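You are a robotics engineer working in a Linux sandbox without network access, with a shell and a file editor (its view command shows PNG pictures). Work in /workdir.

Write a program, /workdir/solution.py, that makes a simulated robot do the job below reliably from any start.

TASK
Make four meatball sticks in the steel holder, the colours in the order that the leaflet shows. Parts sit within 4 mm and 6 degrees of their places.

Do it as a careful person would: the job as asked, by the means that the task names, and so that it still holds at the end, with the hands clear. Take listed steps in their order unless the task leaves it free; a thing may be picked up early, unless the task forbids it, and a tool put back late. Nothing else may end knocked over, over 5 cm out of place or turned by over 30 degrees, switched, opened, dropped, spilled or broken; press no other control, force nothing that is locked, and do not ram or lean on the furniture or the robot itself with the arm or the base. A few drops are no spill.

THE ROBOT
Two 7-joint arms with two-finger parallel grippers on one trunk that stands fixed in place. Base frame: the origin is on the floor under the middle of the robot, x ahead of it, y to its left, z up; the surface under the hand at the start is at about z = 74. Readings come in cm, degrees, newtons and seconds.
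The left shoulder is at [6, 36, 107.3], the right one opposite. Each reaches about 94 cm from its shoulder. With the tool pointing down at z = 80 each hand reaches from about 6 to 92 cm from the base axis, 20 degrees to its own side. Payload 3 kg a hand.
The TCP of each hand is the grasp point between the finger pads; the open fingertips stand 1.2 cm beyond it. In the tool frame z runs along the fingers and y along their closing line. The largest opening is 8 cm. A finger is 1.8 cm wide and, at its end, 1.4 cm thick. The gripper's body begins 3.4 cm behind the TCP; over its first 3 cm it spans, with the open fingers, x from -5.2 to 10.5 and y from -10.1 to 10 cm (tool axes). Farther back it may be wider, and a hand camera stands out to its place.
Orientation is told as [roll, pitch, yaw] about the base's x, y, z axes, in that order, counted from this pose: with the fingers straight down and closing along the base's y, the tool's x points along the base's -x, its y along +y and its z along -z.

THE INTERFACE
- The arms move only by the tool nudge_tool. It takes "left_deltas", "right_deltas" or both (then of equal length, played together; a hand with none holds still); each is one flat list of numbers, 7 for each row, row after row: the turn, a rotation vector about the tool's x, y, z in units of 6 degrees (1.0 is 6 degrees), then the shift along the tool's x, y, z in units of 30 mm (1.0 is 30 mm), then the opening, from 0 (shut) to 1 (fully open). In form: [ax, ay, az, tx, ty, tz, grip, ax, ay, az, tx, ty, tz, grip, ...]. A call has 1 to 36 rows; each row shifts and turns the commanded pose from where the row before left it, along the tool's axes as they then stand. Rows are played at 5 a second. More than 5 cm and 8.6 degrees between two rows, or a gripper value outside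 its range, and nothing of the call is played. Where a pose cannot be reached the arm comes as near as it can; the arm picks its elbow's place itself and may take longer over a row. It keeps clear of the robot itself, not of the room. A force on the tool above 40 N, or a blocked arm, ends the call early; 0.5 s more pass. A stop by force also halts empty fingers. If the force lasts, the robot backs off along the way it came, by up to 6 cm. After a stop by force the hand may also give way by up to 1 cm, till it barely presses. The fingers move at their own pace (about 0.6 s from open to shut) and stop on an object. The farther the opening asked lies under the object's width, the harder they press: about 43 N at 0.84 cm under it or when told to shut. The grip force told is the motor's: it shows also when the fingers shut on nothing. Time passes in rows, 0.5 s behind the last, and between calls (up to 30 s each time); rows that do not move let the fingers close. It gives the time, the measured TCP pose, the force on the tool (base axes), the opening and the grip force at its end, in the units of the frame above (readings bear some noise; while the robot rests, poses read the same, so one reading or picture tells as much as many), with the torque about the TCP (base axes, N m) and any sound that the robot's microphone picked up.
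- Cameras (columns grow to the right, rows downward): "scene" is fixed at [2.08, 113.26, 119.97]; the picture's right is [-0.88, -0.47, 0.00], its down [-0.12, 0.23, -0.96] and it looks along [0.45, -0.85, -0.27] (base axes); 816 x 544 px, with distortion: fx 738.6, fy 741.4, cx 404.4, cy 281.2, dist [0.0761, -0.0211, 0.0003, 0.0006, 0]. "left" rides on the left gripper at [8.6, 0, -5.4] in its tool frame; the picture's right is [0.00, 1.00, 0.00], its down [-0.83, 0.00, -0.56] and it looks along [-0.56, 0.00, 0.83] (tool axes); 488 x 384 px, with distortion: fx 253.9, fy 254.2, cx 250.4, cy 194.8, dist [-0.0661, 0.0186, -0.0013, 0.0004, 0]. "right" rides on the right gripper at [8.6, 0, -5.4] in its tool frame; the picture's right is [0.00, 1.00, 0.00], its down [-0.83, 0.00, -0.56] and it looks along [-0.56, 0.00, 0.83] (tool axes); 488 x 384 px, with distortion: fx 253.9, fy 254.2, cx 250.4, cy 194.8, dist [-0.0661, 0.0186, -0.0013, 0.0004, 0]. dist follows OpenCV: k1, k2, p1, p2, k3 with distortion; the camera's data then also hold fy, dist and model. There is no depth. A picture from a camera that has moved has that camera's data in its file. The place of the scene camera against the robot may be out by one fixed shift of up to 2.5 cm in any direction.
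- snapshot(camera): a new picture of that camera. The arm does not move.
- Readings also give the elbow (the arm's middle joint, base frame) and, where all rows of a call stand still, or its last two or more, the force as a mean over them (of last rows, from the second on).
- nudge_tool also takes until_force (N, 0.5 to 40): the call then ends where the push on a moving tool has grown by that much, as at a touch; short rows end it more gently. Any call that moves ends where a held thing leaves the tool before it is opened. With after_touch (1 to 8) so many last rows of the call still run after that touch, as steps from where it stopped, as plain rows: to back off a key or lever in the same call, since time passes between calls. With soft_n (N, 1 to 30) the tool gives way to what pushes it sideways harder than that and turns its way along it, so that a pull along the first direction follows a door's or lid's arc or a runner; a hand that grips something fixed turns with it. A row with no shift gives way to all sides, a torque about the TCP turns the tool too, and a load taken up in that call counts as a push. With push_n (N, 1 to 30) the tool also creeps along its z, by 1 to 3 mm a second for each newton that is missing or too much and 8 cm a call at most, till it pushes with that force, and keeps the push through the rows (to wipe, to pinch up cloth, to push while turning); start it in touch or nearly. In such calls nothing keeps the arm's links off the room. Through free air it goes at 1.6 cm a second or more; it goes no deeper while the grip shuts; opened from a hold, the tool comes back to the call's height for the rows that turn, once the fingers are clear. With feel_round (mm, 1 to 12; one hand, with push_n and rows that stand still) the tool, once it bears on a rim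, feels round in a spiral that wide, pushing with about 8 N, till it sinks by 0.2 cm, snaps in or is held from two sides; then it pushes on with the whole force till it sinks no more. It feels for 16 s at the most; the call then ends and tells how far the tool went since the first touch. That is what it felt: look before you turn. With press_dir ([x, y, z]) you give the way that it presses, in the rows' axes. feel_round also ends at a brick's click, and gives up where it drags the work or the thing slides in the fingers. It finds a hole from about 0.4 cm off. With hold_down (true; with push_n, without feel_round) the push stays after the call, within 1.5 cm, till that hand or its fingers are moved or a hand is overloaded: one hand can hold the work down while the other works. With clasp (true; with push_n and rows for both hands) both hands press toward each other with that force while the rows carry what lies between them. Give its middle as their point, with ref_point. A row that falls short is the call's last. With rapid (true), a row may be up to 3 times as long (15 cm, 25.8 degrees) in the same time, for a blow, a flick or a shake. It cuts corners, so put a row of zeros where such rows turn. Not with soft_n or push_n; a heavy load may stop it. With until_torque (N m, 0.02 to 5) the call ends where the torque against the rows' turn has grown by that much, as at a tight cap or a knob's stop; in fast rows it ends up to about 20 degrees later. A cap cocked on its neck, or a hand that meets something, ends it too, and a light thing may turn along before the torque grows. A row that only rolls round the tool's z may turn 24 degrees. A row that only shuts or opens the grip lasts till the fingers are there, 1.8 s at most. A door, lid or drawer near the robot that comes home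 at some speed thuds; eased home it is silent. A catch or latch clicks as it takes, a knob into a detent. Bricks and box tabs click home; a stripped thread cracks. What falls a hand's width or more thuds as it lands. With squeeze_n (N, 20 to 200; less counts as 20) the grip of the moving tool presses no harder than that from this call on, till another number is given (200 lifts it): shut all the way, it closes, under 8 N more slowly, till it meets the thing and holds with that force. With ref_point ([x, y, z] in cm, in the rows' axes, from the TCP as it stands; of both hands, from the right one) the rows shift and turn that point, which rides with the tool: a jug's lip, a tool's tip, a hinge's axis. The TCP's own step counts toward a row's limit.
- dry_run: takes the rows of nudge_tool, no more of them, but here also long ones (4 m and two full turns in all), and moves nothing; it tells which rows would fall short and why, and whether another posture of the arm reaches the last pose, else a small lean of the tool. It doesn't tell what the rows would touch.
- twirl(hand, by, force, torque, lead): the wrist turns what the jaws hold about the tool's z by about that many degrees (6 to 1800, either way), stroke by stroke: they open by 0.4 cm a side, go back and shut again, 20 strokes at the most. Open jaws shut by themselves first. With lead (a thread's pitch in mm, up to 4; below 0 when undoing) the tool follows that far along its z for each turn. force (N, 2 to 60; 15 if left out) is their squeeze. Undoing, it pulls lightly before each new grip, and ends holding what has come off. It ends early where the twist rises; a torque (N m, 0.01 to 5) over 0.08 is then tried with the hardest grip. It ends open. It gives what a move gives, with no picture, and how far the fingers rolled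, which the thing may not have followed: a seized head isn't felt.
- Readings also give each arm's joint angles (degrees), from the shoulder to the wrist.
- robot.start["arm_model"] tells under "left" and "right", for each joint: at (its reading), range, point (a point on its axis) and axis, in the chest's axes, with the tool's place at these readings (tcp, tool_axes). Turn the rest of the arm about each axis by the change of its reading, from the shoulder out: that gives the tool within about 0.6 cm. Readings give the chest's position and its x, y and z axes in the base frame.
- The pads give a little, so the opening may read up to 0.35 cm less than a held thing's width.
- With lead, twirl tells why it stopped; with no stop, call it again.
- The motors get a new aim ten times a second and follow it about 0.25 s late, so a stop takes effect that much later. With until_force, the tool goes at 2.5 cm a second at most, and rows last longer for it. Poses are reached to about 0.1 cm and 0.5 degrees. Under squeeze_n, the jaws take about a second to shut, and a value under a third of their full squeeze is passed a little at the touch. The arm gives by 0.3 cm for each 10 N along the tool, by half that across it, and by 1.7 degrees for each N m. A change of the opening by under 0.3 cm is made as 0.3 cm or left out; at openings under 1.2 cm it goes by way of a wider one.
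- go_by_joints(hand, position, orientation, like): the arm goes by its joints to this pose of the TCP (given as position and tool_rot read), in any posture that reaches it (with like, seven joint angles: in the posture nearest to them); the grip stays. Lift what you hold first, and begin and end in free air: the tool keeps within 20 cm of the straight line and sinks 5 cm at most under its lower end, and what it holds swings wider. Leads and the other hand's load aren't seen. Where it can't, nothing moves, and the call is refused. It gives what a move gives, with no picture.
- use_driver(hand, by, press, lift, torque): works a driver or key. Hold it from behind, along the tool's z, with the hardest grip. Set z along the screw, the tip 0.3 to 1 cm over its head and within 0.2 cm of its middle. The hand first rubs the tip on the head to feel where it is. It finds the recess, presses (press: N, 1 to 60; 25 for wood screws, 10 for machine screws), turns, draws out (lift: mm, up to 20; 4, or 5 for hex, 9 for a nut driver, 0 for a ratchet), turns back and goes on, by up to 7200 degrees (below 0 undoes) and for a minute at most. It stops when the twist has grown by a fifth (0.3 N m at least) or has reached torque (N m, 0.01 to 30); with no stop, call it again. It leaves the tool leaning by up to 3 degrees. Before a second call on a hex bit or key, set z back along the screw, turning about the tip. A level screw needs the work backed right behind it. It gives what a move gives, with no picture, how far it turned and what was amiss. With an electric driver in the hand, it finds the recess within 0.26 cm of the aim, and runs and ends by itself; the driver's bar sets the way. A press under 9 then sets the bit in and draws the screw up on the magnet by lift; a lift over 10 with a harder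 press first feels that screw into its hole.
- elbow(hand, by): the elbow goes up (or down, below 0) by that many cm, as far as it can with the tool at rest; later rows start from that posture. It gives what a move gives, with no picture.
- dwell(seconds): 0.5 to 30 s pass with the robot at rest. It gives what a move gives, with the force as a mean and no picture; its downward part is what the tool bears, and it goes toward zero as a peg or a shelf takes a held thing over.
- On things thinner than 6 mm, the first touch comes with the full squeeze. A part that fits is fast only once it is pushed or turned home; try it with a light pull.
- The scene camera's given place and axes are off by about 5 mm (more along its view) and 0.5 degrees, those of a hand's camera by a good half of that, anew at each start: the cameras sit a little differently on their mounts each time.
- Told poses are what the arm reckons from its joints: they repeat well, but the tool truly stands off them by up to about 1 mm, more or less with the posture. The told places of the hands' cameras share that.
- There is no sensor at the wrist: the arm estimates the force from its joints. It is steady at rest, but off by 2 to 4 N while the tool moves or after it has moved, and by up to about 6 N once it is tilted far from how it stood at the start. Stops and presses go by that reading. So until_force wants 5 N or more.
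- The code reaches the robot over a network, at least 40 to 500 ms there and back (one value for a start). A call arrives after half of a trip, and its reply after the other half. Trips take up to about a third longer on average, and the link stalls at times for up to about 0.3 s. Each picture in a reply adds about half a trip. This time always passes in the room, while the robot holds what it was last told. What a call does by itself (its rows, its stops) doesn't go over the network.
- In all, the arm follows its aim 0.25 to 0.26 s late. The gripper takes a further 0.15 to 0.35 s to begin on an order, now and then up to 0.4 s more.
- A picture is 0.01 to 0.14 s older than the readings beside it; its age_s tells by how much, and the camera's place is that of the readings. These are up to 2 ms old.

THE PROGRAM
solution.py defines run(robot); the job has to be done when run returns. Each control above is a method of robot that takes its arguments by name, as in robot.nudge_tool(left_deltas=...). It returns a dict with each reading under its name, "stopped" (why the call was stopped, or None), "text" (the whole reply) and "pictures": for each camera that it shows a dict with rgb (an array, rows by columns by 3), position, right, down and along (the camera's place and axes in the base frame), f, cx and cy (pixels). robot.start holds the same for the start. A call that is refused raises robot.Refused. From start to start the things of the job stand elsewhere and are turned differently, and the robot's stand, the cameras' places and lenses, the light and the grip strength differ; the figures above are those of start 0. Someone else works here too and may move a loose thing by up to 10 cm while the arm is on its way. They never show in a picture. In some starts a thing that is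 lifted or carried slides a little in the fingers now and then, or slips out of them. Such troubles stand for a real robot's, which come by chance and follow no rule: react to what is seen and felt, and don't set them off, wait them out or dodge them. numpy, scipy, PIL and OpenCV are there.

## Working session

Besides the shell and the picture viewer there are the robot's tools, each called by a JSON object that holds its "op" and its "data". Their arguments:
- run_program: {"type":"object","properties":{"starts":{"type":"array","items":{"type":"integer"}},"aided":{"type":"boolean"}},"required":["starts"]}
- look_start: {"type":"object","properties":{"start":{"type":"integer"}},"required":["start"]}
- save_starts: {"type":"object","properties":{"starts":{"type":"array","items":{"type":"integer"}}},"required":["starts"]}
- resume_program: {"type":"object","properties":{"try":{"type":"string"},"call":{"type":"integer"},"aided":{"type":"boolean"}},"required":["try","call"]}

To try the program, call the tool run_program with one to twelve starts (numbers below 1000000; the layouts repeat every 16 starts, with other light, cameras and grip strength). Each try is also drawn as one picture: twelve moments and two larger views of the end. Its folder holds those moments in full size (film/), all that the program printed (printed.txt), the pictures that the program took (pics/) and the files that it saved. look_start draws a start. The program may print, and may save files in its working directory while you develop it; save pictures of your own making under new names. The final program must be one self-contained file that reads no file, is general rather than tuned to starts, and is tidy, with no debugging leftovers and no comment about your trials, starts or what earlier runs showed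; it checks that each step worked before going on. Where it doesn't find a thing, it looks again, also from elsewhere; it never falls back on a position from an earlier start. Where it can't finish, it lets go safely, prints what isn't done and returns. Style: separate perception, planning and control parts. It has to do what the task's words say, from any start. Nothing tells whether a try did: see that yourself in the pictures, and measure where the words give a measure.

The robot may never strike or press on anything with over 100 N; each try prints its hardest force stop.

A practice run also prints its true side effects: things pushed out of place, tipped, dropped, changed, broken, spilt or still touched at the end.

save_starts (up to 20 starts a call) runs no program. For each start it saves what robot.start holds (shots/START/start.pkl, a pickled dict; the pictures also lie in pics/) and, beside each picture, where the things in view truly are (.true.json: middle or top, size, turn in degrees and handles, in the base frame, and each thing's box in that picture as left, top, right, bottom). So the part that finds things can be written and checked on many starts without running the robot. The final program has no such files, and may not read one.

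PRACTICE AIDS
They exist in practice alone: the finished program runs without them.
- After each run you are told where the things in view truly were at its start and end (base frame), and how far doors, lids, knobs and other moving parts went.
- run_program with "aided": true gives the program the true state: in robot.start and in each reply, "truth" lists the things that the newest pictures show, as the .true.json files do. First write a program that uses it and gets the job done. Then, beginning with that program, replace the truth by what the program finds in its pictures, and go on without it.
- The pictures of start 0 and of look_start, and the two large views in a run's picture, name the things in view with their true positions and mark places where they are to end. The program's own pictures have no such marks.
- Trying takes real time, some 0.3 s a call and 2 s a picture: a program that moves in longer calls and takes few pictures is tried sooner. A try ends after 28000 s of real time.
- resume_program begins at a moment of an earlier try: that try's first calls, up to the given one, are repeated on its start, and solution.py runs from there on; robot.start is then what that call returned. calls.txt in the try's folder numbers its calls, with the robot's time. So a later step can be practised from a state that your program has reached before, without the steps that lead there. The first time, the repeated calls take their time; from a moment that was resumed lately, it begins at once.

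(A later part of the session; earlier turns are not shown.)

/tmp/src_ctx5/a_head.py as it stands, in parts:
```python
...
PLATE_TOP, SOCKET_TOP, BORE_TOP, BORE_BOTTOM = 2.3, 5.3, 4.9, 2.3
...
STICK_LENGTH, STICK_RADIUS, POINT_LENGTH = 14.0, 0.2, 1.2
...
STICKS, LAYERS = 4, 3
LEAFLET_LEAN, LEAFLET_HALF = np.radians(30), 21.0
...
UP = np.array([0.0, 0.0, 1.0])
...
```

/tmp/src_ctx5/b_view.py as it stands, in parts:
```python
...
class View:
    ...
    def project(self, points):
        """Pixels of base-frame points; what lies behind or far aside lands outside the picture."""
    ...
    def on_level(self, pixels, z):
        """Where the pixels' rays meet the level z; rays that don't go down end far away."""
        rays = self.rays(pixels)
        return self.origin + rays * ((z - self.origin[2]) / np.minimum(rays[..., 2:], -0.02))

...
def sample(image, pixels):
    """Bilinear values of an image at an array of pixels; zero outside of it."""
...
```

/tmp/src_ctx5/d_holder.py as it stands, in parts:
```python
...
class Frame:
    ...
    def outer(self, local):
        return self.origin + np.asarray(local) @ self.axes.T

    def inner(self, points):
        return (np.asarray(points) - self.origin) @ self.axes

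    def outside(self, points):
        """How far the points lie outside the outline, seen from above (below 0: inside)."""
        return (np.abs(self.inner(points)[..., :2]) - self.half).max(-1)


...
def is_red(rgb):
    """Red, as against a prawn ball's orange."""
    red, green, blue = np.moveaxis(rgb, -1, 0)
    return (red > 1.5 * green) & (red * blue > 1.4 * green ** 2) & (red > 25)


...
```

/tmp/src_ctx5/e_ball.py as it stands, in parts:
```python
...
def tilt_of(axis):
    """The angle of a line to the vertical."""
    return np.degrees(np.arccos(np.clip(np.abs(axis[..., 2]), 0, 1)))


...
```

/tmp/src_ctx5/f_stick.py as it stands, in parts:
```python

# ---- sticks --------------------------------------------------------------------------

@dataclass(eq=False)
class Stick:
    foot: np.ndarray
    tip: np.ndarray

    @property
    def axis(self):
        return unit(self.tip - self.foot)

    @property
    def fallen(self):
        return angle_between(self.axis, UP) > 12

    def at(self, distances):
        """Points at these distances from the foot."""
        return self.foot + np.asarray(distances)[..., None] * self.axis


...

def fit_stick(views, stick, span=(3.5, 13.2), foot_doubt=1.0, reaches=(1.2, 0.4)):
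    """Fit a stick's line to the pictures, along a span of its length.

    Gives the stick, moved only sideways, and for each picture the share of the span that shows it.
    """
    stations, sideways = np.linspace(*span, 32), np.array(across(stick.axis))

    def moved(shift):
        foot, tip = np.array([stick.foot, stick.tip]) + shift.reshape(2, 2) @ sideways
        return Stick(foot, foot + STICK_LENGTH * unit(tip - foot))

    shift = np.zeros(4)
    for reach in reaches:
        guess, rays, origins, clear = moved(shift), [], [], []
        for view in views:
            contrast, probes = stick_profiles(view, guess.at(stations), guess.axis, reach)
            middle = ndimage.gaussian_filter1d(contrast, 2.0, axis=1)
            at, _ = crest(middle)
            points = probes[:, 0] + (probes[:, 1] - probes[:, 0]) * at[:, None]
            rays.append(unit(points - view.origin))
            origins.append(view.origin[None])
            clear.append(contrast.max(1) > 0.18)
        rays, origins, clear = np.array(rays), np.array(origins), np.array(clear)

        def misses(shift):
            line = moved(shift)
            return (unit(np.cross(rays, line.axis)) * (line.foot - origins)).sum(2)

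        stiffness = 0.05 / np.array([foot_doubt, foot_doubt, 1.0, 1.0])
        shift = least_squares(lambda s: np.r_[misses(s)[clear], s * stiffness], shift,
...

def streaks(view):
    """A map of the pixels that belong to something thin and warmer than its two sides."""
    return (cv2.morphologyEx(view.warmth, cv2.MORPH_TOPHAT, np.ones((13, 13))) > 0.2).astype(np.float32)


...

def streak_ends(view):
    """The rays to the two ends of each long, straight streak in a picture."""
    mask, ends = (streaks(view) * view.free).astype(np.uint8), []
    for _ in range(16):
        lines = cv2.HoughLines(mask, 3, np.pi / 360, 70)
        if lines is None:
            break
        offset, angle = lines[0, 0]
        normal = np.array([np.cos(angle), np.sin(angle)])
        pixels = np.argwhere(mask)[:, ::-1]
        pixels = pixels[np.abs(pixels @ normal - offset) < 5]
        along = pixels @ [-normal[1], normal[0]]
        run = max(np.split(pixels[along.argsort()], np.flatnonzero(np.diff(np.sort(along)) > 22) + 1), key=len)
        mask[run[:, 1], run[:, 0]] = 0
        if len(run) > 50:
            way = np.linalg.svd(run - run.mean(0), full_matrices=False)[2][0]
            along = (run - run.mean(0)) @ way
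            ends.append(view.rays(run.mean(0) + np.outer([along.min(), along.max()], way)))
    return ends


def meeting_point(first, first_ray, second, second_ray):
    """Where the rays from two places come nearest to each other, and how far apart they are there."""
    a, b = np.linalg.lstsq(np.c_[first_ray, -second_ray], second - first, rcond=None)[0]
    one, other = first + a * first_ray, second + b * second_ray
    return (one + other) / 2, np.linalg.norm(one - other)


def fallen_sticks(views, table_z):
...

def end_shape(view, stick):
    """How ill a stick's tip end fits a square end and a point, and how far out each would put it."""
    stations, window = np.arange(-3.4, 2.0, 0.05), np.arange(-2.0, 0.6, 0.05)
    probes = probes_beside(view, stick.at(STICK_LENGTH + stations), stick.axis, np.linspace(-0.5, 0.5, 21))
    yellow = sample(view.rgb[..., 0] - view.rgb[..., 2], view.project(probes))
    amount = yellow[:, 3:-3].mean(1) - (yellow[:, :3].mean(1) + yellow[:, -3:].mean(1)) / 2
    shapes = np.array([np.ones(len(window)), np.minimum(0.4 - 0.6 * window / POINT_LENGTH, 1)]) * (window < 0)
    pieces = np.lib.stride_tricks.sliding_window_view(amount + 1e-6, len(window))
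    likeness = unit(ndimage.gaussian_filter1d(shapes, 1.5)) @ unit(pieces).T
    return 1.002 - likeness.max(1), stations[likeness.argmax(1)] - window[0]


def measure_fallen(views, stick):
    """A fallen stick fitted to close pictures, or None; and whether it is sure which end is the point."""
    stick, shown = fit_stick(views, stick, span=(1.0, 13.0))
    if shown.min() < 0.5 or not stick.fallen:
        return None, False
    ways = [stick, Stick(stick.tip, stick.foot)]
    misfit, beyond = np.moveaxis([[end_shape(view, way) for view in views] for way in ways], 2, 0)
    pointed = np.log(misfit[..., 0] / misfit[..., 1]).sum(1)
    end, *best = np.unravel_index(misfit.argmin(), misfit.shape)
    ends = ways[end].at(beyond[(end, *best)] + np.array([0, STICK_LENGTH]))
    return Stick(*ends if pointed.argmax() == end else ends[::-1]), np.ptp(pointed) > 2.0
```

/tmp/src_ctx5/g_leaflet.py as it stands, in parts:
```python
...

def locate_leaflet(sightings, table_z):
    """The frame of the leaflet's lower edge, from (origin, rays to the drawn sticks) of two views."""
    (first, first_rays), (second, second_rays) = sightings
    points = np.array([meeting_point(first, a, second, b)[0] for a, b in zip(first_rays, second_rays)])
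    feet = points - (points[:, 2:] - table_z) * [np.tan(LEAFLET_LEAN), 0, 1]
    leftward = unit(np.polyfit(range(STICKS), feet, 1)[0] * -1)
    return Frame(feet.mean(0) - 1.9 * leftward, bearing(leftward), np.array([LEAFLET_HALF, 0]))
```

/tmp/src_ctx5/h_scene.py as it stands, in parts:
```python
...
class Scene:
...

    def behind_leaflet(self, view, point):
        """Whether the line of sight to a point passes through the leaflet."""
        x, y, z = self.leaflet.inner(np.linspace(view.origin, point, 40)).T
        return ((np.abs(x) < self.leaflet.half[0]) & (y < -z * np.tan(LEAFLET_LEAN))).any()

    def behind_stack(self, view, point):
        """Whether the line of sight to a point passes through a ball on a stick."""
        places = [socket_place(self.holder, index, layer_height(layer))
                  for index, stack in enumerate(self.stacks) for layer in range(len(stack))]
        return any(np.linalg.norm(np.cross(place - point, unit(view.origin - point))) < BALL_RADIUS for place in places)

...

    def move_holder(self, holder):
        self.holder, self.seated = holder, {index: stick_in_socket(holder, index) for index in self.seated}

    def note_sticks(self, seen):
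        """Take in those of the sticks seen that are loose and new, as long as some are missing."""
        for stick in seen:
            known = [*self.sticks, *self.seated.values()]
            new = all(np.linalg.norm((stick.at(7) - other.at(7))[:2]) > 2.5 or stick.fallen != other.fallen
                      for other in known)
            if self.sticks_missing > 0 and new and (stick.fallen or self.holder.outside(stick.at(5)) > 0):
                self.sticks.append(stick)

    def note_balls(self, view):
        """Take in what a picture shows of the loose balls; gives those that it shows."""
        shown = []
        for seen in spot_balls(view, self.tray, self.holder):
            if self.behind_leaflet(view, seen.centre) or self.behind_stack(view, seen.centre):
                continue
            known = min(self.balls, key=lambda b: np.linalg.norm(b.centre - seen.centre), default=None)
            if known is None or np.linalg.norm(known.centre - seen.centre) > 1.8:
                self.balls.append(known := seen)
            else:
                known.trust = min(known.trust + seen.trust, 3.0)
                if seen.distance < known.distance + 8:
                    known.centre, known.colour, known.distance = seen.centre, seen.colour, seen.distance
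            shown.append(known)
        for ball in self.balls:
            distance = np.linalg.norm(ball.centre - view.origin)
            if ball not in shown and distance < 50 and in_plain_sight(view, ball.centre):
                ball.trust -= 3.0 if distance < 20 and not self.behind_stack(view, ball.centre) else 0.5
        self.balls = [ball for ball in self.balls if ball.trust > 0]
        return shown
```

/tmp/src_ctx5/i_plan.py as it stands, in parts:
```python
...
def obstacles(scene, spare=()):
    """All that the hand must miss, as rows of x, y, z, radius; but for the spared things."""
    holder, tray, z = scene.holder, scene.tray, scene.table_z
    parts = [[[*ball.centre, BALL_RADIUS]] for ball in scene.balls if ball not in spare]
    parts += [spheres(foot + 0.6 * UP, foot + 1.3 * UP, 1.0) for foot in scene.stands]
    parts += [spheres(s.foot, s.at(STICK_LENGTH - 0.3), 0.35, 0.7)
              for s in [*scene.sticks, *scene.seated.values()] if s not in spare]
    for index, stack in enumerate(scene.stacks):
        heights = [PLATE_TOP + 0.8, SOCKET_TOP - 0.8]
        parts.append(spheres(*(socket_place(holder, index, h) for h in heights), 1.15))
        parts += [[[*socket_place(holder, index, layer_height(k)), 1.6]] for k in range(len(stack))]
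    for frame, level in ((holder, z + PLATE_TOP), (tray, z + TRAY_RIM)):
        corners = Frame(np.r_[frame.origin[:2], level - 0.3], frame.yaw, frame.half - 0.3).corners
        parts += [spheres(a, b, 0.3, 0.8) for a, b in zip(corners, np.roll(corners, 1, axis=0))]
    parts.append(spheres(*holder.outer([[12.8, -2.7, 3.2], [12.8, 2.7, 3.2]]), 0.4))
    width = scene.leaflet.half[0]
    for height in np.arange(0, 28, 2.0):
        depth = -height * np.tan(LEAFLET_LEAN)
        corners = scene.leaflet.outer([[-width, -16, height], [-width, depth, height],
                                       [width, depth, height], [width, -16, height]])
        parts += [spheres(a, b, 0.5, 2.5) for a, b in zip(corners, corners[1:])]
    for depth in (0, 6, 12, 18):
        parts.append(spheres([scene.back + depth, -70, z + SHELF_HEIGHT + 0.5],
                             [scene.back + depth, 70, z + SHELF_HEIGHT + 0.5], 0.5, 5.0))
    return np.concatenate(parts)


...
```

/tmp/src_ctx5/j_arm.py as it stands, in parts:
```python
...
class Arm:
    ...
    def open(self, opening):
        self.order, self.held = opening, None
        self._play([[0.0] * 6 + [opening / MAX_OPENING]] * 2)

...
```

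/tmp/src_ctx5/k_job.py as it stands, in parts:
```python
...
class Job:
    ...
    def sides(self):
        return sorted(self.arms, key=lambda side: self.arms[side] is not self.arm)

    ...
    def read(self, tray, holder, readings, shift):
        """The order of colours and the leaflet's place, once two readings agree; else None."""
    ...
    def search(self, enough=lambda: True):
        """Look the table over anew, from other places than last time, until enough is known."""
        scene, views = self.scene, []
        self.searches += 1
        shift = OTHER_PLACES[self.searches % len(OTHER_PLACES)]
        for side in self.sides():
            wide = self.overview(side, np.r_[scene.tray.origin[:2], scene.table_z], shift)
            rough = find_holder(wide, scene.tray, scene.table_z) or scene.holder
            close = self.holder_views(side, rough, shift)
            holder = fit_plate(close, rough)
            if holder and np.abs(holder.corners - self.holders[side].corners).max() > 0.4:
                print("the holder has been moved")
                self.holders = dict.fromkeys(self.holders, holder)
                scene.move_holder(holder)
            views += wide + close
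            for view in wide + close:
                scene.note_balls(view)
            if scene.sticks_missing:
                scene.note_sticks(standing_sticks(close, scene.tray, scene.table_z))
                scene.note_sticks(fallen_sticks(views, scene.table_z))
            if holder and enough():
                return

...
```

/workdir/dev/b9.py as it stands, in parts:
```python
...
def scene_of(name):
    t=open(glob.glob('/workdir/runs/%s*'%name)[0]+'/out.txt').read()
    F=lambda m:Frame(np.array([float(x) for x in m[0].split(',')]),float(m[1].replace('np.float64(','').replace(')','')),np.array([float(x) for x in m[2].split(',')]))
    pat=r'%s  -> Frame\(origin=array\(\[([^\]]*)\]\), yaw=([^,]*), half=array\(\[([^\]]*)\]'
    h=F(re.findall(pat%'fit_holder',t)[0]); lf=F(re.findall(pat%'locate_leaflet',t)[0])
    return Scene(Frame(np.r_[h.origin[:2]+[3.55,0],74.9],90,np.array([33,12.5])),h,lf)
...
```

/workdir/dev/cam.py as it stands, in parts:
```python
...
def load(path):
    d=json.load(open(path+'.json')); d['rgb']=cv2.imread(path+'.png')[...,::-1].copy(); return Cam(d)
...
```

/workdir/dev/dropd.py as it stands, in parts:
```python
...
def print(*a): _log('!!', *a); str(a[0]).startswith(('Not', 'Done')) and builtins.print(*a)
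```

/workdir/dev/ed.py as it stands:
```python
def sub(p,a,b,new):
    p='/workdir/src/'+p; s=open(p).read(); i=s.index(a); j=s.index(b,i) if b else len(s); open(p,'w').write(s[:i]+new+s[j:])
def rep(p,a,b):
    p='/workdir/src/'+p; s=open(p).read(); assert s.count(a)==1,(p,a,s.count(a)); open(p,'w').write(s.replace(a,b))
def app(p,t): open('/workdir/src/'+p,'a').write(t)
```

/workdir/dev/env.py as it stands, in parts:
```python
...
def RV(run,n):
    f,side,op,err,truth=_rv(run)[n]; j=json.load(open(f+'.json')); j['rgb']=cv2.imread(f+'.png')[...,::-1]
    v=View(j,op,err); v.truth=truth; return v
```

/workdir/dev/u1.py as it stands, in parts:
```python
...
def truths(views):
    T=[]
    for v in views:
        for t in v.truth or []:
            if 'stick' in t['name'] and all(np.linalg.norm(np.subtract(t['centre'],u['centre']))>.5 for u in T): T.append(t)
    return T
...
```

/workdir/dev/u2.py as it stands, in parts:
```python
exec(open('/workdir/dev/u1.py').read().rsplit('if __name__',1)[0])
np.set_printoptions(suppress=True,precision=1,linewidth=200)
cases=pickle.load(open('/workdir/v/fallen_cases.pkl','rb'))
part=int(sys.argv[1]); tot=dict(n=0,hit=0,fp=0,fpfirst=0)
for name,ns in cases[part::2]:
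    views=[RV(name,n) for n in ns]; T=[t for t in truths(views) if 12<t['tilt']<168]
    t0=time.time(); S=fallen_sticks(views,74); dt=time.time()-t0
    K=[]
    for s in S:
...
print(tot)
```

```bash
cd /workdir && cat > /tmp/e.py <<'E'
exec(open('/workdir/dev/ed.py').read())
rep('f_stick.py','def fit_stick(views, stick, span=(3.5, 13.2), foot_doubt=1.0, reaches=(1.2, 0.4)):','def fit_stick(views, stick, span=(3.5, 13.2), foot_doubt=1.0, faintest=0.18):')
rep('f_stick.py','for reach in reaches:','for reach in (1.2, 0.4):')
rep('f_stick.py','contrast.max(1) > 0.18)','contrast.max(1) > faintest)')
rep('f_stick.py','''def streaks(view):
    """A map of the pixels that belong to something thin and warmer than its two sides."""
    return (cv2.morphologyEx(view.warmth, cv2.MORPH_TOPHAT, np.ones((13, 13))) > 0.2).astype(np.float32)
''','''def streaks(view, faintest=0.2):
    """A map of the pixels that belong to something thin and warmer than its two sides."""
    return view.free * (cv2.morphologyEx(view.warmth, cv2.MORPH_TOPHAT, np.ones((13, 13))) > faintest)
''')
sub('f_stick.py','def streak_ends(view):','def end_shape(','''def streak_ends(mask):
    """The two end pixels of each long, straight streak in a map."""
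    mask, ends = (mask > 0).astype(np.uint8), []
    for _ in range(16):
        lines = cv2.HoughLines(mask, 3, np.pi / 360, 70)
        if lines is None:
            break
        offset, angle = lines[0, 0]
        normal = np.array([np.cos(angle), np.sin(angle)])
        pixels = np.argwhere(mask)[:, ::-1]
        pixels = pixels[np.abs(pixels @ normal - offset) < 5]
        along = pixels @ [-normal[1], normal[0]]
        run = max(np.split(pixels[along.argsort()], np.flatnonzero(np.diff(np.sort(along)) > 22) + 1), key=len)
        mask[run[:, 1], run[:, 0]] = 0
        if len(run) > 50:
            way = np.linalg.svd(run - run.mean(0), full_matrices=False)[2][0]
            along = (run - run.mean(0)) @ way
            ends.append(run.mean(0) + np.outer([along.min(), along.max()], way))
    return ends


def fallen_sticks(views, table_z):
    """The sticks that lie or lean, roughly placed and either way round; the surest come first.

    The ends of a streak in one picture are given the heights at which the others show it best.
    """
    masks = [streaks(view, 1.3 * FAINT) for view in views]
    levels, stations, found = table_z + np.arange(0.2, 16.5, 0.4), np.arange(-15, 15, 0.25), []

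    def support(points):
        return sum(sample(mask, view.project(points)) for view, mask in zip(views, masks))

    for view, mask in zip(views, masks):
        for pixels in streak_ends(mask):
            pairs = np.array(list(itertools.product(*view.on_level(pixels[:, None], levels[:, None]))))
            lengths = np.linalg.norm(pairs[:, 1] - pairs[:, 0], axis=1)
            pairs = pairs[(lengths > 0.5 * STICK_LENGTH) & (lengths < 1.1 * STICK_LENGTH)]
            if len(pairs) == 0:
                continue
            part = Stick(*pairs[support(np.linspace(pairs[:, 0], pairs[:, 1], 12)).sum(0).argmax()])
            line = (part.foot + part.tip) / 2 + stations[:, None] * part.axis
            cover = ndimage.uniform_filter1d(support(line), int(4 * STICK_LENGTH), mode="constant")
            middle = line[ndimage.gaussian_filter1d(cover, 2.0).argmax()]
            stick = Stick(*(middle + way * STICK_LENGTH / 2 * part.axis for way in (-1, 1)))
            stick, shown = fit_stick(views, stick, span=(0.8, 13.2), faintest=FAINT)
            rests = -1 < min(stick.foot[2], stick.tip[2]) - table_z < SOCKET_TOP + 1
            if rests and tilt_of(stick.axis) > 12 and (shown > 0.55).sum() >= 2:
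                found.append((shown[shown > 0.55].sum(), stick))
    return [stick for _, stick in sorted(found, key=lambda entry: -entry[0])]


''')
rep('f_stick.py','''# ---- sticks --------------------------------------------------------------------------

''','''# ---- sticks --------------------------------------------------------------------------

FAINT = 0.1     # the least contrast of a stick that lies on the grey table


''')
rep('f_stick.py','stick, shown = fit_stick(views, stick, span=(1.0, 13.0))','stick, shown = fit_stick(views, stick, span=(1.0, 13.0), faintest=FAINT)')
rep('g_leaflet.py','def locate_leaflet(','''def meeting_point(first, first_ray, second, second_ray):
    """Where the rays from two places come nearest to each other."""
    a, b = np.linalg.lstsq(np.c_[first_ray, -second_ray], second - first, rcond=None)[0]
    return (first + a * first_ray + second + b * second_ray) / 2


def locate_leaflet(''')
rep('g_leaflet.py','meeting_point(first, a, second, b)[0]','meeting_point(first, a, second, b)')
E
python /tmp/e.py; grep -n "reaches=" src/*.py; (python dev/u2.py 0 > /tmp/o0.txt 2>&1 & python dev/u2.py 1 > /tmp/o1.txt 2>&1; wait); cat /tmp/o0.txt /tmp/o1.txt | sed 's/array//g' | sort | cut -c1-260
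```

```text
010_start3 74 6 [([72.9, 16.4, 75.3], 0.3)] FP [] 1.1s
010_start7 167 6 [([70.8, -3.6, 75.3], 0.4), ([61.2, -5.4, 76.5], 0.3)] FP [(2, ([82. , -5.6, 83.8]), ([92.6, -7.1, 74.8]))] 1.2s
010_start7 238 6 [([70.8, -3.6, 75.3], 0.5), ([61.1, -17.1, 76.5], 0.5)] FP [(1, ([ 71.9, -18.2,  76.5]), ([ 58. , -16.8,  76.4])), (3, ([52.9,  8.3, 76.8]), ([66.9,  8.2, 77.3]))] 1.1s
010_start7 98 6 [([71.5, 5.8, 75.3], 0.3), ([70.8, -3.6, 75.3], 0.3)] FP [] 1.1s
011_start11 147 6 [([75.1, -12.7, 77.2], 0.2)] FP [(1, ([ 84.3, -21.1,  84.3]), ([ 93.2, -21.9,  73.6]))] 1.1s
011_start11 248 6 [([67.0, -17.1, 76.5], 0.3)] FP [(1, ([ 85.2, -21.4,  82.1]), ([ 96.5, -21.4,  73.7]))] 0.8s
011_start11 326 6 [([69.5, -22.4, 76.3], 0.3)] FP [(1, ([ 62.1, -11.2,  88.6]), ([62. , -2.4, 77.8])), (2, ([ 84. , -21.7,  84.5]), ([ 93.3, -20.9,  74.2])), (3, ([64.5, -9.7, 88.5]), ([66.2, -0.3, 78.2]))] 0.8s
011_start11 76 6 [([69.7, -11.5, 76.3], 0.1)] FP [] 0.8s
011_start12 157 6 [([64.0, -3.6, 76.4], 0.6)] FP [(1, ([91.1, -8.3, 74.2]), ([80.7, -9.3, 83.5])), (2, ([92.3, -4.1, 74.2]), ([82.3, -6.3, 83.8]))] 1.2s
011_start12 247 6 [([62.2, -11.2, 76.5], 0.2)] FP [] 0.8s
011_start12 312 6 [([64.9, -21.1, 76.3], 0.2)] FP [(1, ([55. , -6.1, 88.3]), ([62.6,  1.3, 79.2])), (2, ([56.2,  5.3, 74. ]), ([59.3, -3.1, 84.7])), (3, ([57.9, -2.6, 83.9]), ([65.8,  4.7, 75. ]))] 0.7s
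011_start12 74 6 [([75.4, -2.3, 76.4], 0.3)] FP [] 1.3s
011_start2 157 6 [([82.6, 9.6, 75.3], 0.3)] FP [(1, ([100.8,   3.4,  74. ]), ([90.2,  3.1, 83.1])), (2, ([72.3, 18.9, 75. ]), ([70. , 13.9, 87.8])), (3, ([97.9,  0.3, 77.4]), ([87.5, -0.3, 86.8])), (4, ([61.9, 18.9, 80.4]), ([74. , 17.6, 73.5])), (5, ([84.4,  
011_start2 241 6 [([75.8, 4.7, 76.2], 0.2)] FP [] 1.2s
011_start2 328 6 [([69.3, -2.3, 76.5], 0.3)] FP [(1, ([68.4, 17.6, 77.6]), ([67.5,  9. , 88.6])), (2, ([89.3, -4.3, 84.2]), ([99.7, -6.4, 75. ]))] 0.9s
011_start2 74 6 [([82.5, 20.6, 75.3], 0.1)] FP [(1, ([80.6, 18.4, 76.2]), ([66.6, 18.1, 77.2]))] 1.2s
011_start3 158 6 [([74.9, 9.6, 75.3], 0.2)] FP [(1, ([87.1,  1.4, 78. ]), ([77.4,  0.8, 88.1]))] 1.3s
011_start3 253 6 [([65.6, 3.4, 76.2], 0.1)] FP [] 1.2s
011_start3 338 6 [([60.3, -6.6, 76.5], 0.3)] FP [(1, ([57.5,  8.6, 89. ]), ([62.2, 16.7, 78.6])), (2, ([60.6, 12.6, 84. ]), ([57.8, 20.9, 73.1]))] 1.0s
011_start3 75 6 [([74.4, 13.0, 76.7], 0.1)] FP [] 1.0s
012_start8 51 12 [] FP [] 3.1s
012_start8 51 6 [] FP [] 1.3s
014_start11 1244 12 [] FP [] 2.4s
014_start11 1244 6 [] FP [] 0.8s
014_start11 1282 12 [] FP [(0, ([94.2, -9.1, 77.4]), ([ 83.2, -10.6,  85.8])), (1, ([97. , -8.5, 74.9]), ([ 86.2, -10.3,  83.6])), (2, ([ 83.6, -20.1,  85.3]), ([ 92.7, -22.4,  74.9])), (3, ([ 79.8, -11.6,  87.7]), ([ 90.1, -13.2,  78.4])), (4, ([63.8, -2.4, 7
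014_start11 1282 6 [] FP [(0, ([95.9, -4.9, 78.2]), ([85. , -8.1, 86.5])), (1, ([95.5, -8.5, 76.7]), ([ 84.3, -10.7,  84.8]))] 1.3s
015_start11 130 6 [([73.5, -19.3, 75.9], 0.3)] FP [] 0.8s
015_start11 231 6 [([78.6, -22.5, 83.1], 0.6)] FP [] 1.1s
015_start3 137 12 [([67.4, 2.0, 77.2], 0.3)] FP [(1, ([ 87.1, -11.5,  76.8]), ([77.3, -8.2, 86.2])), (2, ([80.6, -5. , 83.8]), ([90.8, -5.6, 74.2]))] 2.7s
015_start3 137 6 [([67.4, 2.0, 77.2], 0.5)] FP [(1, ([ 87.7, -11.6,  75.9]), ([78.2, -8.7, 85.7]))] 0.9s
016_start5 70 6 [([80.6, 6.6, 76.9], 0.2)] FP [(1, ([96.3,  1.7, 77.3]), ([85.7,  2.1, 86.5]))] 1.1s
017_start0 115 6 [([84.4, 5.5, 74.2], 0.3)] FP [(1, ([96.5, -0.6, 73.9]), ([86.3, -1.9, 83.4]))] 1.3s
017_start0 141 12 [([84.4, 5.5, 74.2], 1.0)] FP [(1, ([85.8,  5.2, 85.5]), ([97.9,  5.1, 78.3])), (2, ([90.7, -9.4, 80.1]), ([102.3, -13.3,  73.4])), (3, ([ 98.6, -10.3,  76.8]), ([85.7, -9.3, 82.2])), (4, ([80.6, -2.6, 85. ]), ([93.3, -4.9, 79.6]))] 2.6s
017_start0 141 6 [([84.4, 5.5, 74.2], 0.6)] FP [(1, ([ 98. , -10.4,  77.1]), ([85.1, -9.1, 82.5]))] 1.0s
017_start0 202 6 [([84.4, 5.5, 74.2], 0.4), ([84.3, 0.5, 74.4], 0.4)] FP [] 1.0s
017_start0 239 12 [([84.4, 5.5, 74.2], 5.6), ([84.3, 0.5, 74.4], 1.0)] FP [(0, ([78.3, 17.2, 76.9]), ([83.8,  4.4, 75.4])), (2, ([86. , -3.3, 84.6]), ([96.4, -6. , 75.7])), (3, ([84.3, -7.1, 84.5]), ([ 95.2, -11.5,  76.8]))] 3.2s
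017_start0 239 6 [([84.4, 5.5, 74.2], 0.2), ([84.3, 0.5, 74.4], 0.4)] FP [] 1.2s
017_start0 300 6 [([84.4, 5.5, 74.2], 4.9), ([84.3, 0.5, 74.4], 0.3), ([69.2, -1.6, 76.4], 0.4)] FP [] 0.7s
017_start0 411 6 [([84.4, 5.5, 74.2], 1.8), ([84.3, 0.5, 74.4], 0.6), ([72.8, -8.4, 75.9], 0.4)] FP [(3, ([87.8, -3.9, 83.4]), ([98.1, -5.7, 74.1]))] 1.1s
017_start0 490 6 [([84.4, 5.5, 74.2], 4.8), ([84.3, 0.5, 74.4], 0.8), ([44.8, -1.9, 74.2], 0.5)] FP [(2, ([83.8, -1.6, 83.1]), ([96.4, -1. , 77. ])), (3, ([ 95.5, -10.8,  76.5]), ([84.6, -8.3, 85. ]))] 0.9s
017_start0 555 6 [([84.4, 5.5, 74.2], 6.2), ([84.3, 0.5, 74.4], 1.2)] FP [(0, ([62. ,  5.6, 87. ]), ([68.4, 13.2, 77.2])), (1, ([63. , 16.1, 73.3]), ([66.2,  7.9, 84.2])), (2, ([99. , -8.4, 73.3]), ([ 88.3, -10.1,  82.3]))] 0.7s
017_start0 78 6 [([84.4, 5.5, 74.2], 0.2)] FP [] 1.0s
017_start2 144 6 [([85.5, 22.4, 75.3], 0.5), ([89.4, 12.1, 74.2], 0.5)] FP [(2, ([81.1, 12. , 75. ]), ([86.6, 24.9, 75.3])), (3, ([99.9,  3.3, 73.4]), ([90.4,  3.4, 83.7])), (4, ([97. ,  0.3, 78.3]), ([86.5, -0.5, 87.6]))] 1.3s
017_start2 269 6 [([89.4, 12.1, 74.2], 0.4), ([74.7, 4.3, 77.0], 0.3)] FP [(2, ([91.4, 23.4, 74.3]), ([88.7,  9.6, 74.4]))] 1.3s
017_start2 395 6 [([89.4, 12.1, 74.2], 0.8), ([77.0, -1.0, 75.9], 0.7)] FP [(2, ([69.7, 19. , 75.8]), ([70.4, 10.5, 86.9])), (3, ([88.2, -6. , 87.5]), ([96.8, -4.8, 76.6]))] 0.6s
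017_start2 78 6 [([85.5, 22.4, 75.3], 0.5)] FP [] 1.2s
017_start5 145 6 [([85.1, 3.1, 75.3], 0.7), ([76.4, 7.2, 77.5], 0.4)] FP [(2, ([98.2,  2. , 75.4]), ([87.8,  1.6, 84.9]))] 1.4s
017_start5 182 12 [([85.1, 3.1, 75.3], 0.6), ([76.4, 7.2, 77.5], 0.7)] FP [(1, ([73.8,  8.5, 78.7]), ([85.5,  2.4, 73.8])), (3, ([66.2, 12.4, 81.8]), ([77.8,  6.3, 77. ])), (4, ([88.9, -6. , 83.5]), ([100.2,  -7.1,  75.4]))] 3.1s
017_start5 182 6 [([85.1, 3.1, 75.3], 0.7), ([76.4, 7.2, 77.5], 1.9)] FP [(2, ([82.3, -9.5, 76.7]), ([79.1, -8.6, 90.3])), (3, ([95.4,  2.5, 78.2]), ([105.6,  -6.3,  74.4]))] 1.4s
017_start5 254 6 [([85.1, 3.1, 75.3], 0.3), ([76.4, 7.2, 77.5], 5.8), ([75.8, 1.7, 77.0], 0.8)] FP [(2, ([89.7, -6.9, 84.9]), ([98.6, -5.8, 74.1]))] 0.8s
017_start5 378 6 [([85.1, 3.1, 75.3], 1.2), ([76.4, 7.2, 77.5], 3.4), ([74.8, -14.3, 75.1], 0.2)] FP [(2, ([67.2, 12.2, 81. ]), ([78.9,  6.1, 76.3])), (3, ([82.2, 15.8, 73.3]), ([85.9,  2.3, 74.6])), (4, ([69.6,  8.8, 82.4]), ([81.2,  2.3, 78.1])), (5, ([67. ,
017_start5 79 6 [([85.1, 3.1, 75.3], 0.8)] FP [(1, ([78.7,  8.1, 81. ]), ([85.9, -3.3, 77.3])), (2, ([82.1, -3.2, 76.3]), ([79.4, -1.8, 90. ]))] 1.1s
017_start9 114 6 [([75.4, -5.4, 77.3], 0.2)] FP [(1, ([ 82. , -20.2,  86.3]), ([ 91.7, -22.7,  76.5])), (2, ([ 85.5, -16. ,  84.7]), ([ 94.7, -17.6,  74.2]))] 1.3s
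017_start9 201 6 [([80.2, -17.0, 75.3], 0.2)] FP [] 1.0s
017_start9 238 12 [([80.2, -17.0, 75.3], 0.9)] FP [(1, ([ 75.4, -16.1,  80.1]), ([ 83.6, -27. ,  76.8])), (2, ([ 83.5, -22.1,  84.4]), ([ 93.8, -21.4,  74.9])), (3, ([63. , -0.8, 75.5]), ([68. , -8.8, 85.8]))] 2.4s
017_start9 238 6 [([80.2, -17.0, 75.3], 0.9)] FP [(1, ([ 79.3, -14.7,  75.1]), ([ 84.9, -27.5,  75.8])), (2, ([63. , -4.2, 79.8]), ([ 62.4, -12.9,  90.7])), (3, ([62.9,  1.1, 73. ]), ([62.4, -7.6, 84. ])), (4, ([ 62.8, -11.5,  89.1]), ([67.5, -3.3, 78.8]))] 0.
017_start9 307 6 [([80.2, -17.0, 75.3], 0.8), ([69.1, -21.7, 76.4], 0.1)] FP [] 1.1s
017_start9 432 6 [([80.2, -17.0, 75.3], 1.1)] FP [] 0.9s
017_start9 77 6 [([75.4, -5.4, 77.3], 0.1)] FP [] 0.8s
{'n': 37, 'hit': np.int64(34), 'fp': 23, 'fpfirst': 2}
{'n': 40, 'hit': np.int64(37), 'fp': 58, 'fpfirst': 6}
```

```bash
cd /workdir && cat > /tmp/e.py <<'E'
exec(open('/workdir/dev/ed.py').read())
sub('f_stick.py','def fallen_sticks(views, table_z):','def end_shape(','''def stick_from_streak(view, pixels, support, table_z):
    """The stick, if any, whose part runs between two pixels at the heights that have the most support."""
    levels, stations = table_z + np.arange(0.2, 16.5, 0.4), np.arange(-15, 15, 0.25)
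    pairs = np.array(list(itertools.product(*view.on_level(pixels[:, None], levels[:, None]))))
    pairs = pairs[np.abs(np.linalg.norm(pairs[:, 1] - pairs[:, 0], axis=1) / STICK_LENGTH - 0.8) < 0.3]
    if len(pairs) == 0:
        return None
    part = Stick(*pairs[support(np.linspace(pairs[:, 0], pairs[:, 1], 12)).sum((0, 1)).argmax()])
    line = (part.foot + part.tip) / 2 + stations[:, None] * part.axis
    cover = ndimage.uniform_filter1d(support(line).sum(0), int(4 * STICK_LENGTH), mode="constant")
    middle = line[ndimage.gaussian_filter1d(cover, 2.0).argmax()]
    return Stick(*(middle + way * STICK_LENGTH / 2 * part.axis for way in (-1, 1)))


def fallen_sticks(views, table_z):
    """The sticks that lie or lean, roughly placed and either way round; the surest come first."""
    masks, guesses, found = [streaks(view, 1.3 * FAINT) for view in views], [], []

    def support(points):
        return np.array([sample(mask, view.project(points)) for view, mask in zip(views, masks)])

    def evidence(guess):
        stick, shown = guess
        shares = np.minimum(shown, support(np.linspace(stick.foot, stick.tip, 30)).mean(1))
        return shares[shares > 0.45].sum()

    for view, mask in zip(views, masks):
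        sticks = [stick_from_streak(view, pixels, support, table_z) for pixels in streak_ends(mask)]
        guesses += [fit_stick(views, stick, span=(0.8, 13.2), faintest=FAINT) for stick in sticks if stick]
    while guesses and evidence(best := max(guesses, key=evidence)) > 1.3:
        stick = best[0]
        if tilt_of(stick.axis) > 12 and -1 < min(stick.foot[2], stick.tip[2]) - table_z < SOCKET_TOP + 1:
            found.append(stick)
        for view, mask in zip(views, masks):
            pixels = np.round(view.project(np.linspace(stick.foot, stick.tip))).astype(np.int32)
            cv2.polylines(mask, [pixels], False, 0, 6)
    return found


''')
E
python /tmp/e.py; (python dev/u2.py 0 > /tmp/o0.txt 2>&1 & python dev/u2.py 1 > /tmp/o1.txt 2>&1; wait); cat /tmp/o0.txt /tmp/o1.txt | sed 's/array//g' | sort | grep -v "], 0\.[0-9])\] FP \[\]" | cut -c1-300
```

```text
010_start7 167 6 [([70.8, -3.6, 75.3], 0.4), ([61.2, -5.4, 76.5], 0.1)] FP [(2, ([82. , -5.6, 83.8]), ([92.6, -7.1, 74.8]))] 1.3s
010_start7 98 6 [([71.5, 5.8, 75.3], 0.3), ([70.8, -3.6, 75.3], 0.5)] FP [(2, ([51.6,  8.4, 76.1]), ([65.6,  8.3, 76.6]))] 1.2s
011_start11 147 6 [([75.1, -12.7, 77.2], 0.2)] FP [(1, ([ 84.3, -21.1,  84.3]), ([ 93.2, -21.9,  73.6]))] 1.2s
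011_start11 248 6 [([67.0, -17.1, 76.5], 0.3)] FP [(1, ([ 85.2, -21.4,  82.1]), ([ 96.5, -21.4,  73.7]))] 0.9s
011_start11 326 6 [([69.5, -22.4, 76.3], 0.3)] FP [(1, ([ 84. , -21.7,  84.5]), ([ 93.3, -20.9,  74.2]))] 0.9s
011_start12 157 6 [([64.0, -3.6, 76.4], 0.2)] FP [(1, ([91.1, -8.3, 74.2]), ([80.7, -9.3, 83.5])), (2, ([54.7,  3.3, 76.5]), ([68.7,  3.2, 76.6]))] 1.4s
011_start12 312 6 [([64.9, -21.1, 76.3], 0.2)] FP [(1, ([ 79.8, -17.7,  84.4]), ([ 90.9, -17.7,  75.9])), (2, ([55. , -6.1, 88.3]), ([62.6,  1.3, 79.2]))] 0.7s
011_start2 157 6 [([82.6, 9.6, 75.3], 0.2)] FP [(1, ([100.8,   3.4,  74. ]), ([90.2,  3.1, 83.1])), (2, ([97.9,  0.3, 77.4]), ([87.5, -0.3, 86.8]))] 1.6s
011_start2 328 6 [([69.3, -2.3, 76.5], 0.2)] FP [(1, ([68.4, 17.6, 77.6]), ([67.5,  9. , 88.6])), (2, ([89.3, -4.3, 84.2]), ([99.7, -6.4, 75. ])), (3, ([96.9,  1. , 78.8]), ([86.2, -3.5, 86.7]))] 0.9s
011_start2 74 6 [([82.5, 20.6, 75.3], 0.3)] FP [(1, ([80.6, 18.4, 75.8]), ([66.7, 18.1, 77.4]))] 1.3s
011_start3 158 6 [([74.9, 9.6, 75.3], 0.2)] FP [(1, ([87.1,  1.4, 78. ]), ([77.4,  0.8, 88.1])), (2, ([69.2, 18.3, 76.8]), ([55.2, 18.3, 76.5]))] 1.5s
011_start3 253 6 [([65.6, 3.4, 76.2], 0.1)] FP [(1, ([54.7, 18.4, 76. ]), ([68.6, 18.2, 77.3]))] 1.3s
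011_start3 338 6 [([60.3, -6.6, 76.5], 0.3)] FP [(1, ([57.5,  8.6, 89. ]), ([62.2, 16.7, 78.6]))] 1.1s
011_start3 75 6 [([74.4, 13.0, 76.7], 0.2)] FP [(1, ([69.6, 18. , 78. ]), ([55.7, 18.3, 76. ]))] 1.1s
012_start8 51 12 [] FP [(0, ([ 57.4, -30.2,  83.4]), ([ 60.4, -39.4,  73.4]))] 3.5s
012_start8 51 6 [] FP [] 1.3s
014_start11 1244 12 [] FP [(0, ([61.1, -3.2, 76.8]), ([75.1, -4.1, 77. ]))] 2.6s
014_start11 1244 6 [] FP [] 0.8s
014_start11 1282 12 [] FP [(0, ([94.2, -9.1, 77.4]), ([ 83.2, -10.6,  85.8])), (1, ([ 83.6, -20.1,  85.3]), ([ 92.7, -22.4,  74.9])), (2, ([ 79.8, -11.6,  87.7]), ([ 90.1, -13.2,  78.4]))] 4.1s
014_start11 1282 6 [] FP [(0, ([95.5, -8.5, 76.7]), ([ 84.3, -10.7,  84.8])), (1, ([95.9, -4.9, 78.2]), ([85. , -8.1, 86.5]))] 1.4s
015_start3 137 12 [([67.4, 2.0, 77.2], 0.5)] FP [(1, ([ 87.1, -11.5,  76.8]), ([77.3, -8.2, 86.2]))] 3.4s
015_start3 137 6 [([67.4, 2.0, 77.2], 0.5)] FP [(1, ([ 87.7, -11.6,  75.9]), ([78.2, -8.7, 85.7]))] 0.9s
016_start5 70 6 [([80.6, 6.6, 76.9], 0.2)] FP [(1, ([96.3,  1.7, 77.3]), ([85.7,  2.1, 86.5]))] 1.1s
017_start0 115 6 [([84.4, 5.5, 74.2], 0.4)] FP [(1, ([96.5, -0.6, 73.9]), ([86.3, -1.9, 83.4])), (2, ([73. , 13.3, 76.6]), ([59. , 13.3, 76.7])), (3, ([88.5, -8.5, 81.6]), ([ 99. , -13.9,  74. ]))] 1.5s
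017_start0 141 12 [([84.4, 5.5, 74.2], 1.0)] FP [(1, ([85.8,  5.2, 85.5]), ([97.9,  5.1, 78.3])), (2, ([ 98.6, -10.3,  76.8]), ([85.7, -9.3, 82.2]))] 3.2s
017_start0 141 6 [([84.4, 5.5, 74.2], 0.8)] FP [(1, ([ 98. , -10.4,  77.1]), ([85.1, -9.1, 82.5]))] 1.1s
017_start0 239 12 [([84.4, 5.5, 74.2], 0.6), ([84.3, 0.5, 74.4], 1.0)] FP [(1, ([86. , -3.3, 84.6]), ([96.4, -6. , 75.7])), (2, ([84.3, -7.1, 84.5]), ([ 95.2, -11.5,  76.8]))] 3.8s
017_start0 300 6 [([84.4, 5.5, 74.2], 4.9), ([84.3, 0.5, 74.4], 0.3), ([69.2, -1.6, 76.4], 0.3)] FP [(2, ([98.7, -2.5, 74.7]), ([87.8, -5.2, 83. ]))] 0.9s
017_start0 411 6 [([84.4, 5.5, 74.2], 4.7), ([84.3, 0.5, 74.4], 0.6), ([72.8, -8.4, 75.9], 0.7)] FP [(2, ([87.8, -3.9, 83.4]), ([98.1, -5.7, 74.1]))] 1.3s
017_start0 490 6 [([84.4, 5.5, 74.2], 10.6), ([84.3, 0.5, 74.4], 8.3), ([44.8, -1.9, 74.2], 0.5)] FP [(1, ([83.8, -1.6, 83.1]), ([96.4, -1. , 77. ])), (2, ([ 95.5, -10.8,  76.5]), ([84.6, -8.3, 85. ]))] 1.0s
017_start0 555 6 [([84.4, 5.5, 74.2], 6.2), ([84.3, 0.5, 74.4], 1.2)] FP [(1, ([62. ,  5.6, 87. ]), ([68.4, 13.2, 77.2])), (2, ([99. , -8.4, 73.3]), ([ 88.3, -10.1,  82.3]))] 0.8s
017_start0 78 6 [([84.4, 5.5, 74.2], 0.2)] FP [(1, ([57.4, 13.3, 76.1]), ([71.4, 13.2, 76.8]))] 1.2s
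017_start2 144 6 [([85.5, 22.4, 75.3], 0.5), ([89.4, 12.1, 74.2], 0.1)] FP [(2, ([99.9,  3.3, 73.4]), ([90.4,  3.4, 83.7])), (3, ([97. ,  0.3, 78.3]), ([86.5, -0.5, 87.6])), (4, ([62.9, 18.3, 76.4]), ([76.9, 18.3, 76.9]))] 1.6s
017_start2 269 6 [([89.4, 12.1, 74.2], 0.5), ([74.7, 4.3, 77.0], 0.2)] FP [(2, ([78.8, 18.1, 77.7]), ([65. , 18.4, 76. ]))] 1.5s
017_start2 395 6 [([89.4, 12.1, 74.2], 0.8), ([77.0, -1.0, 75.9], 0.7)] FP [(2, ([69.7, 19. , 75.8]), ([70.4, 10.5, 86.9])), (3, ([83.4, -3.9, 88.7]), ([94.2, -5.6, 80. ]))] 0.8s
017_start2 78 6 [([85.5, 22.4, 75.3], 0.5)] FP [(1, ([79.2, 18.2, 77.1]), ([65.2, 18.2, 76.9]))] 1.3s
017_start5 145 6 [([85.1, 3.1, 75.3], 0.4), ([76.4, 7.2, 77.5], 0.4)] FP [(2, ([98.2,  2. , 75.4]), ([87.8,  1.6, 84.9]))] 1.8s
017_start5 182 12 [([85.1, 3.1, 75.3], 0.6), ([76.4, 7.2, 77.5], 0.7)] FP [(2, ([88.9, -6. , 83.5]), ([100.2,  -7.1,  75.4]))] 4.3s
017_start5 182 6 [([85.1, 3.1, 75.3], 0.7), ([76.4, 7.2, 77.5], 1.9)] FP [(2, ([82.3, -9.5, 76.7]), ([79.1, -8.6, 90.3]))] 1.5s
017_start5 378 6 [([85.1, 3.1, 75.3], 1.2), ([76.4, 7.2, 77.5], 4.0), ([74.8, -14.3, 75.1], 0.0)] FP [(2, ([67.2, 12.2, 81. ]), ([78.9,  6.1, 76.3]))] 1.4s
017_start5 79 6 [([85.1, 3.1, 75.3], 0.7)] FP [(1, ([82.1, -3.2, 76.3]), ([79.4, -1.8, 90. ]))] 1.2s
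017_start9 114 6 [([75.4, -5.4, 77.3], 0.2)] FP [(1, ([ 82. , -20.2,  86.3]), ([ 91.7, -22.7,  76.5])), (2, ([ 85.5, -16. ,  84.7]), ([ 94.7, -17.6,  74.2]))] 1.6s
017_start9 238 12 [([80.2, -17.0, 75.3], 0.2)] FP [(1, ([ 83.5, -22.1,  84.4]), ([ 93.8, -21.4,  74.9])), (2, ([75.3, -1.7, 77.2]), ([61.3, -1.7, 76.5]))] 3.2s
017_start9 238 6 [([80.2, -17.0, 75.3], 0.9)] FP [(1, ([63. , -4.2, 79.8]), ([ 62.4, -12.9,  90.7]))] 0.9s
017_start9 432 6 [([80.2, -17.0, 75.3], 1.1)] FP [] 1.1s
{'n': 37, 'hit': np.int64(34), 'fp': 23, 'fpfirst': 3}
{'n': 40, 'hit': np.int64(37), 'fp': 39, 'fpfirst': 4}
```

```bash
cd /workdir && cat > /tmp/e.py <<'E'
exec(open('/workdir/dev/ed.py').read())
sub('f_stick.py','def fallen_sticks(views, table_z):','def end_shape(','''def fallen_sticks(views, known, table_z):
    """The sticks besides the known ones that lie or lean, roughly placed and either way round; surest first."""
    masks, guesses, found = [streaks(view, 1.3 * FAINT) * ~is_red(view.smooth) for view in views], [], []

    def support(points):
        return np.array([sample(mask, view.project(points)) for view, mask in zip(views, masks)])

    def evidence(guess):
        stick, shown = guess
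        shares = np.minimum(shown, support(np.linspace(stick.foot, stick.tip)).mean(1))
        return shares[shares > 0.45].sum()

    def account_for(stick):
        for view, mask in zip(views, masks):
            cv2.polylines(mask, [view.project(np.linspace(stick.foot, stick.tip)).astype(np.int32)], False, 0, 7)

    for stick in known:
        account_for(stick)
    for view, mask in zip(views, masks):
        sticks = [stick_from_streak(view, pixels, support, table_z) for pixels in streak_ends(mask)]
        guesses += [fit_stick(views, stick, span=(0.8, 13.2), faintest=FAINT) for stick in sticks if stick]
    while guesses and evidence(best := max(guesses, key=evidence)) > 1.3:
        account_for(stick := best[0])
        if tilt_of(stick.axis) > 12 and -1 < min(stick.foot[2], stick.tip[2]) - table_z < SOCKET_TOP + 1:
            found.append(stick)
    return found


''')
sub('h_scene.py','    def behind_leaflet(','    def behind_stack(','''    def behind_leaflet(self, points):
        """Whether one of the points lies behind the leaflet's face."""
        x, y, z = self.leaflet.inner(points).T
        return ((np.abs(x) < self.leaflet.half[0]) & (y < -z * np.tan(LEAFLET_LEAN))).any()

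''')
sub('h_scene.py','    @property\n    def sticks_missing','    def move_holder','''    @property
    def known_sticks(self):
        return [*self.sticks, *self.seated.values()]

    @property
    def sticks_missing(self):
        return STICKS - len(self.known_sticks)

''')
sub('h_scene.py','            known = [*self.sticks','    def note_balls','''            new = all(np.linalg.norm((stick.at(7) - other.at(7))[:2]) > 2.5 or stick.fallen != other.fallen
                      for other in self.known_sticks)
            loose = stick.fallen or self.holder.outside(stick.at(5)) > 0
            if self.sticks_missing > 0 and new and loose and not self.behind_leaflet(stick.at([2.5, 11.5])):
                self.sticks.append(stick)

''')
rep('h_scene.py','self.behind_leaflet(view, seen.centre)','self.behind_leaflet(np.linspace(view.origin, seen.centre))')
rep('i_plan.py','for s in [*scene.sticks, *scene.seated.values()] if s not in spare]','for s in scene.known_sticks if s not in spare]')
rep('k_job.py','fallen_sticks(views, scene.table_z)','fallen_sticks(views, scene.known_sticks, scene.table_z)')
E
python /tmp/e.py; cat > dev/u2.py <<'E'
exec(open('/workdir/dev/u1.py').read().rsplit('if __name__',1)[0])
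exec(open('/workdir/dev/b9.py').read().rsplit('if __name__',1)[0])
np.set_printoptions(suppress=True,precision=1,linewidth=200)
cases=pickle.load(open('/workdir/v/fallen_cases.pkl','rb'))
part=int(sys.argv[1]); tot=dict(n=0,hit=0,fp=0,fpfirst=0)
for name,ns in cases[part::2]:
    views=[RV(name,n) for n in ns]; A=truths(views); T=[t for t in A if 12<t['tilt']<168]; sc=scene_of(name)
    known=[fit_stick(views,Stick(t['centre']-7*UP,t['centre']+7*UP))[0] for t in A if t not in T]
    t0=time.time(); S=fallen_sticks(views,known,74); dt=time.time()-t0
    K=[]
    for s in S:
        if all(np.linalg.norm((s.at(7)-k.at(7))[:2])>2.5 for k in K) and not sc.behind_leaflet(s.at([2.5,11.5])): K.append(s)
    d=[min([np.linalg.norm(s.at(7)-t['centre']) for s in K],default=99) for t in T]
    fp=[i for i,s in enumerate(K) if min([np.linalg.norm(s.at(7)-t['centre']) for t in T],default=99)>2.2]
    tot['n']+=len(T); tot['hit']+=sum(x<2.2 for x in d); tot['fp']+=len(fp); tot['fpfirst']+=sum(i<len(T) for i in fp)
    print(name,ns[0],len(ns),[(t['centre'],round(float(x),1)) for t,x in zip(T,d)],'FP',[(i,K[i].foot,K[i].tip) for i in fp],'%.1fs'%dt,flush=True)
print(tot)
E
(python dev/u2.py 0 > /tmp/o0.txt 2>&1 & python dev/u2.py 1 > /tmp/o1.txt 2>&1; wait); cat /tmp/o0.txt /tmp/o1.txt | sed 's/array//g' | sort | grep -v "^[^(]*\(([^)]*\], 0\.[0-9])[, ]*\)*\] FP \[\]" | cut -c1-300
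```

```text
011_start12 157 6 [([64.0, -3.6, 76.4], 0.4)] FP [(1, ([85.2,  2.6, 77.9]), ([75.7, -0.7, 87.6]))] 1.4s
017_start0 141 12 [([84.4, 5.5, 74.2], 1.0)] FP [] 2.9s
017_start0 202 6 [([84.4, 5.5, 74.2], 0.4), ([84.3, 0.5, 74.4], 5.3)] FP [] 1.3s
017_start0 239 12 [([84.4, 5.5, 74.2], 0.6), ([84.3, 0.5, 74.4], 5.3)] FP [] 3.7s
017_start0 239 6 [([84.4, 5.5, 74.2], 0.2), ([84.3, 0.5, 74.4], 5.1)] FP [] 1.3s
017_start0 300 6 [([84.4, 5.5, 74.2], 4.9), ([84.3, 0.5, 74.4], 0.4), ([69.2, -1.6, 76.4], 0.3)] FP [] 0.9s
017_start0 411 6 [([84.4, 5.5, 74.2], 4.7), ([84.3, 0.5, 74.4], 0.6), ([72.8, -8.4, 75.9], 0.5)] FP [] 1.4s
017_start0 490 6 [([84.4, 5.5, 74.2], 40.3), ([84.3, 0.5, 74.4], 39.6), ([44.8, -1.9, 74.2], 0.5)] FP [] 1.0s
017_start0 555 6 [([84.4, 5.5, 74.2], 6.2), ([84.3, 0.5, 74.4], 1.2)] FP [] 0.8s
017_start2 395 6 [([89.4, 12.1, 74.2], 0.8), ([77.0, -1.0, 75.9], 0.5)] FP [(2, ([83.4, -4. , 88.8]), ([94.1, -5.8, 80. ]))] 0.7s
017_start5 182 6 [([85.1, 3.1, 75.3], 0.1), ([76.4, 7.2, 77.5], 1.9)] FP [] 1.4s
017_start5 254 6 [([85.1, 3.1, 75.3], 0.3), ([76.4, 7.2, 77.5], 0.6), ([75.8, 1.7, 77.0], 0.8)] FP [(2, ([84.3, -2.9, 88. ]), ([95.2, -1.3, 79.3]))] 1.0s
017_start5 378 6 [([85.1, 3.1, 75.3], 1.2), ([76.4, 7.2, 77.5], 0.6), ([74.8, -14.3, 75.1], 0.0)] FP [] 1.3s
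{'n': 37, 'hit': np.int64(33), 'fp': 1, 'fpfirst': 1}
{'n': 40, 'hit': np.int64(36), 'fp': 2, 'fpfirst': 0}
```

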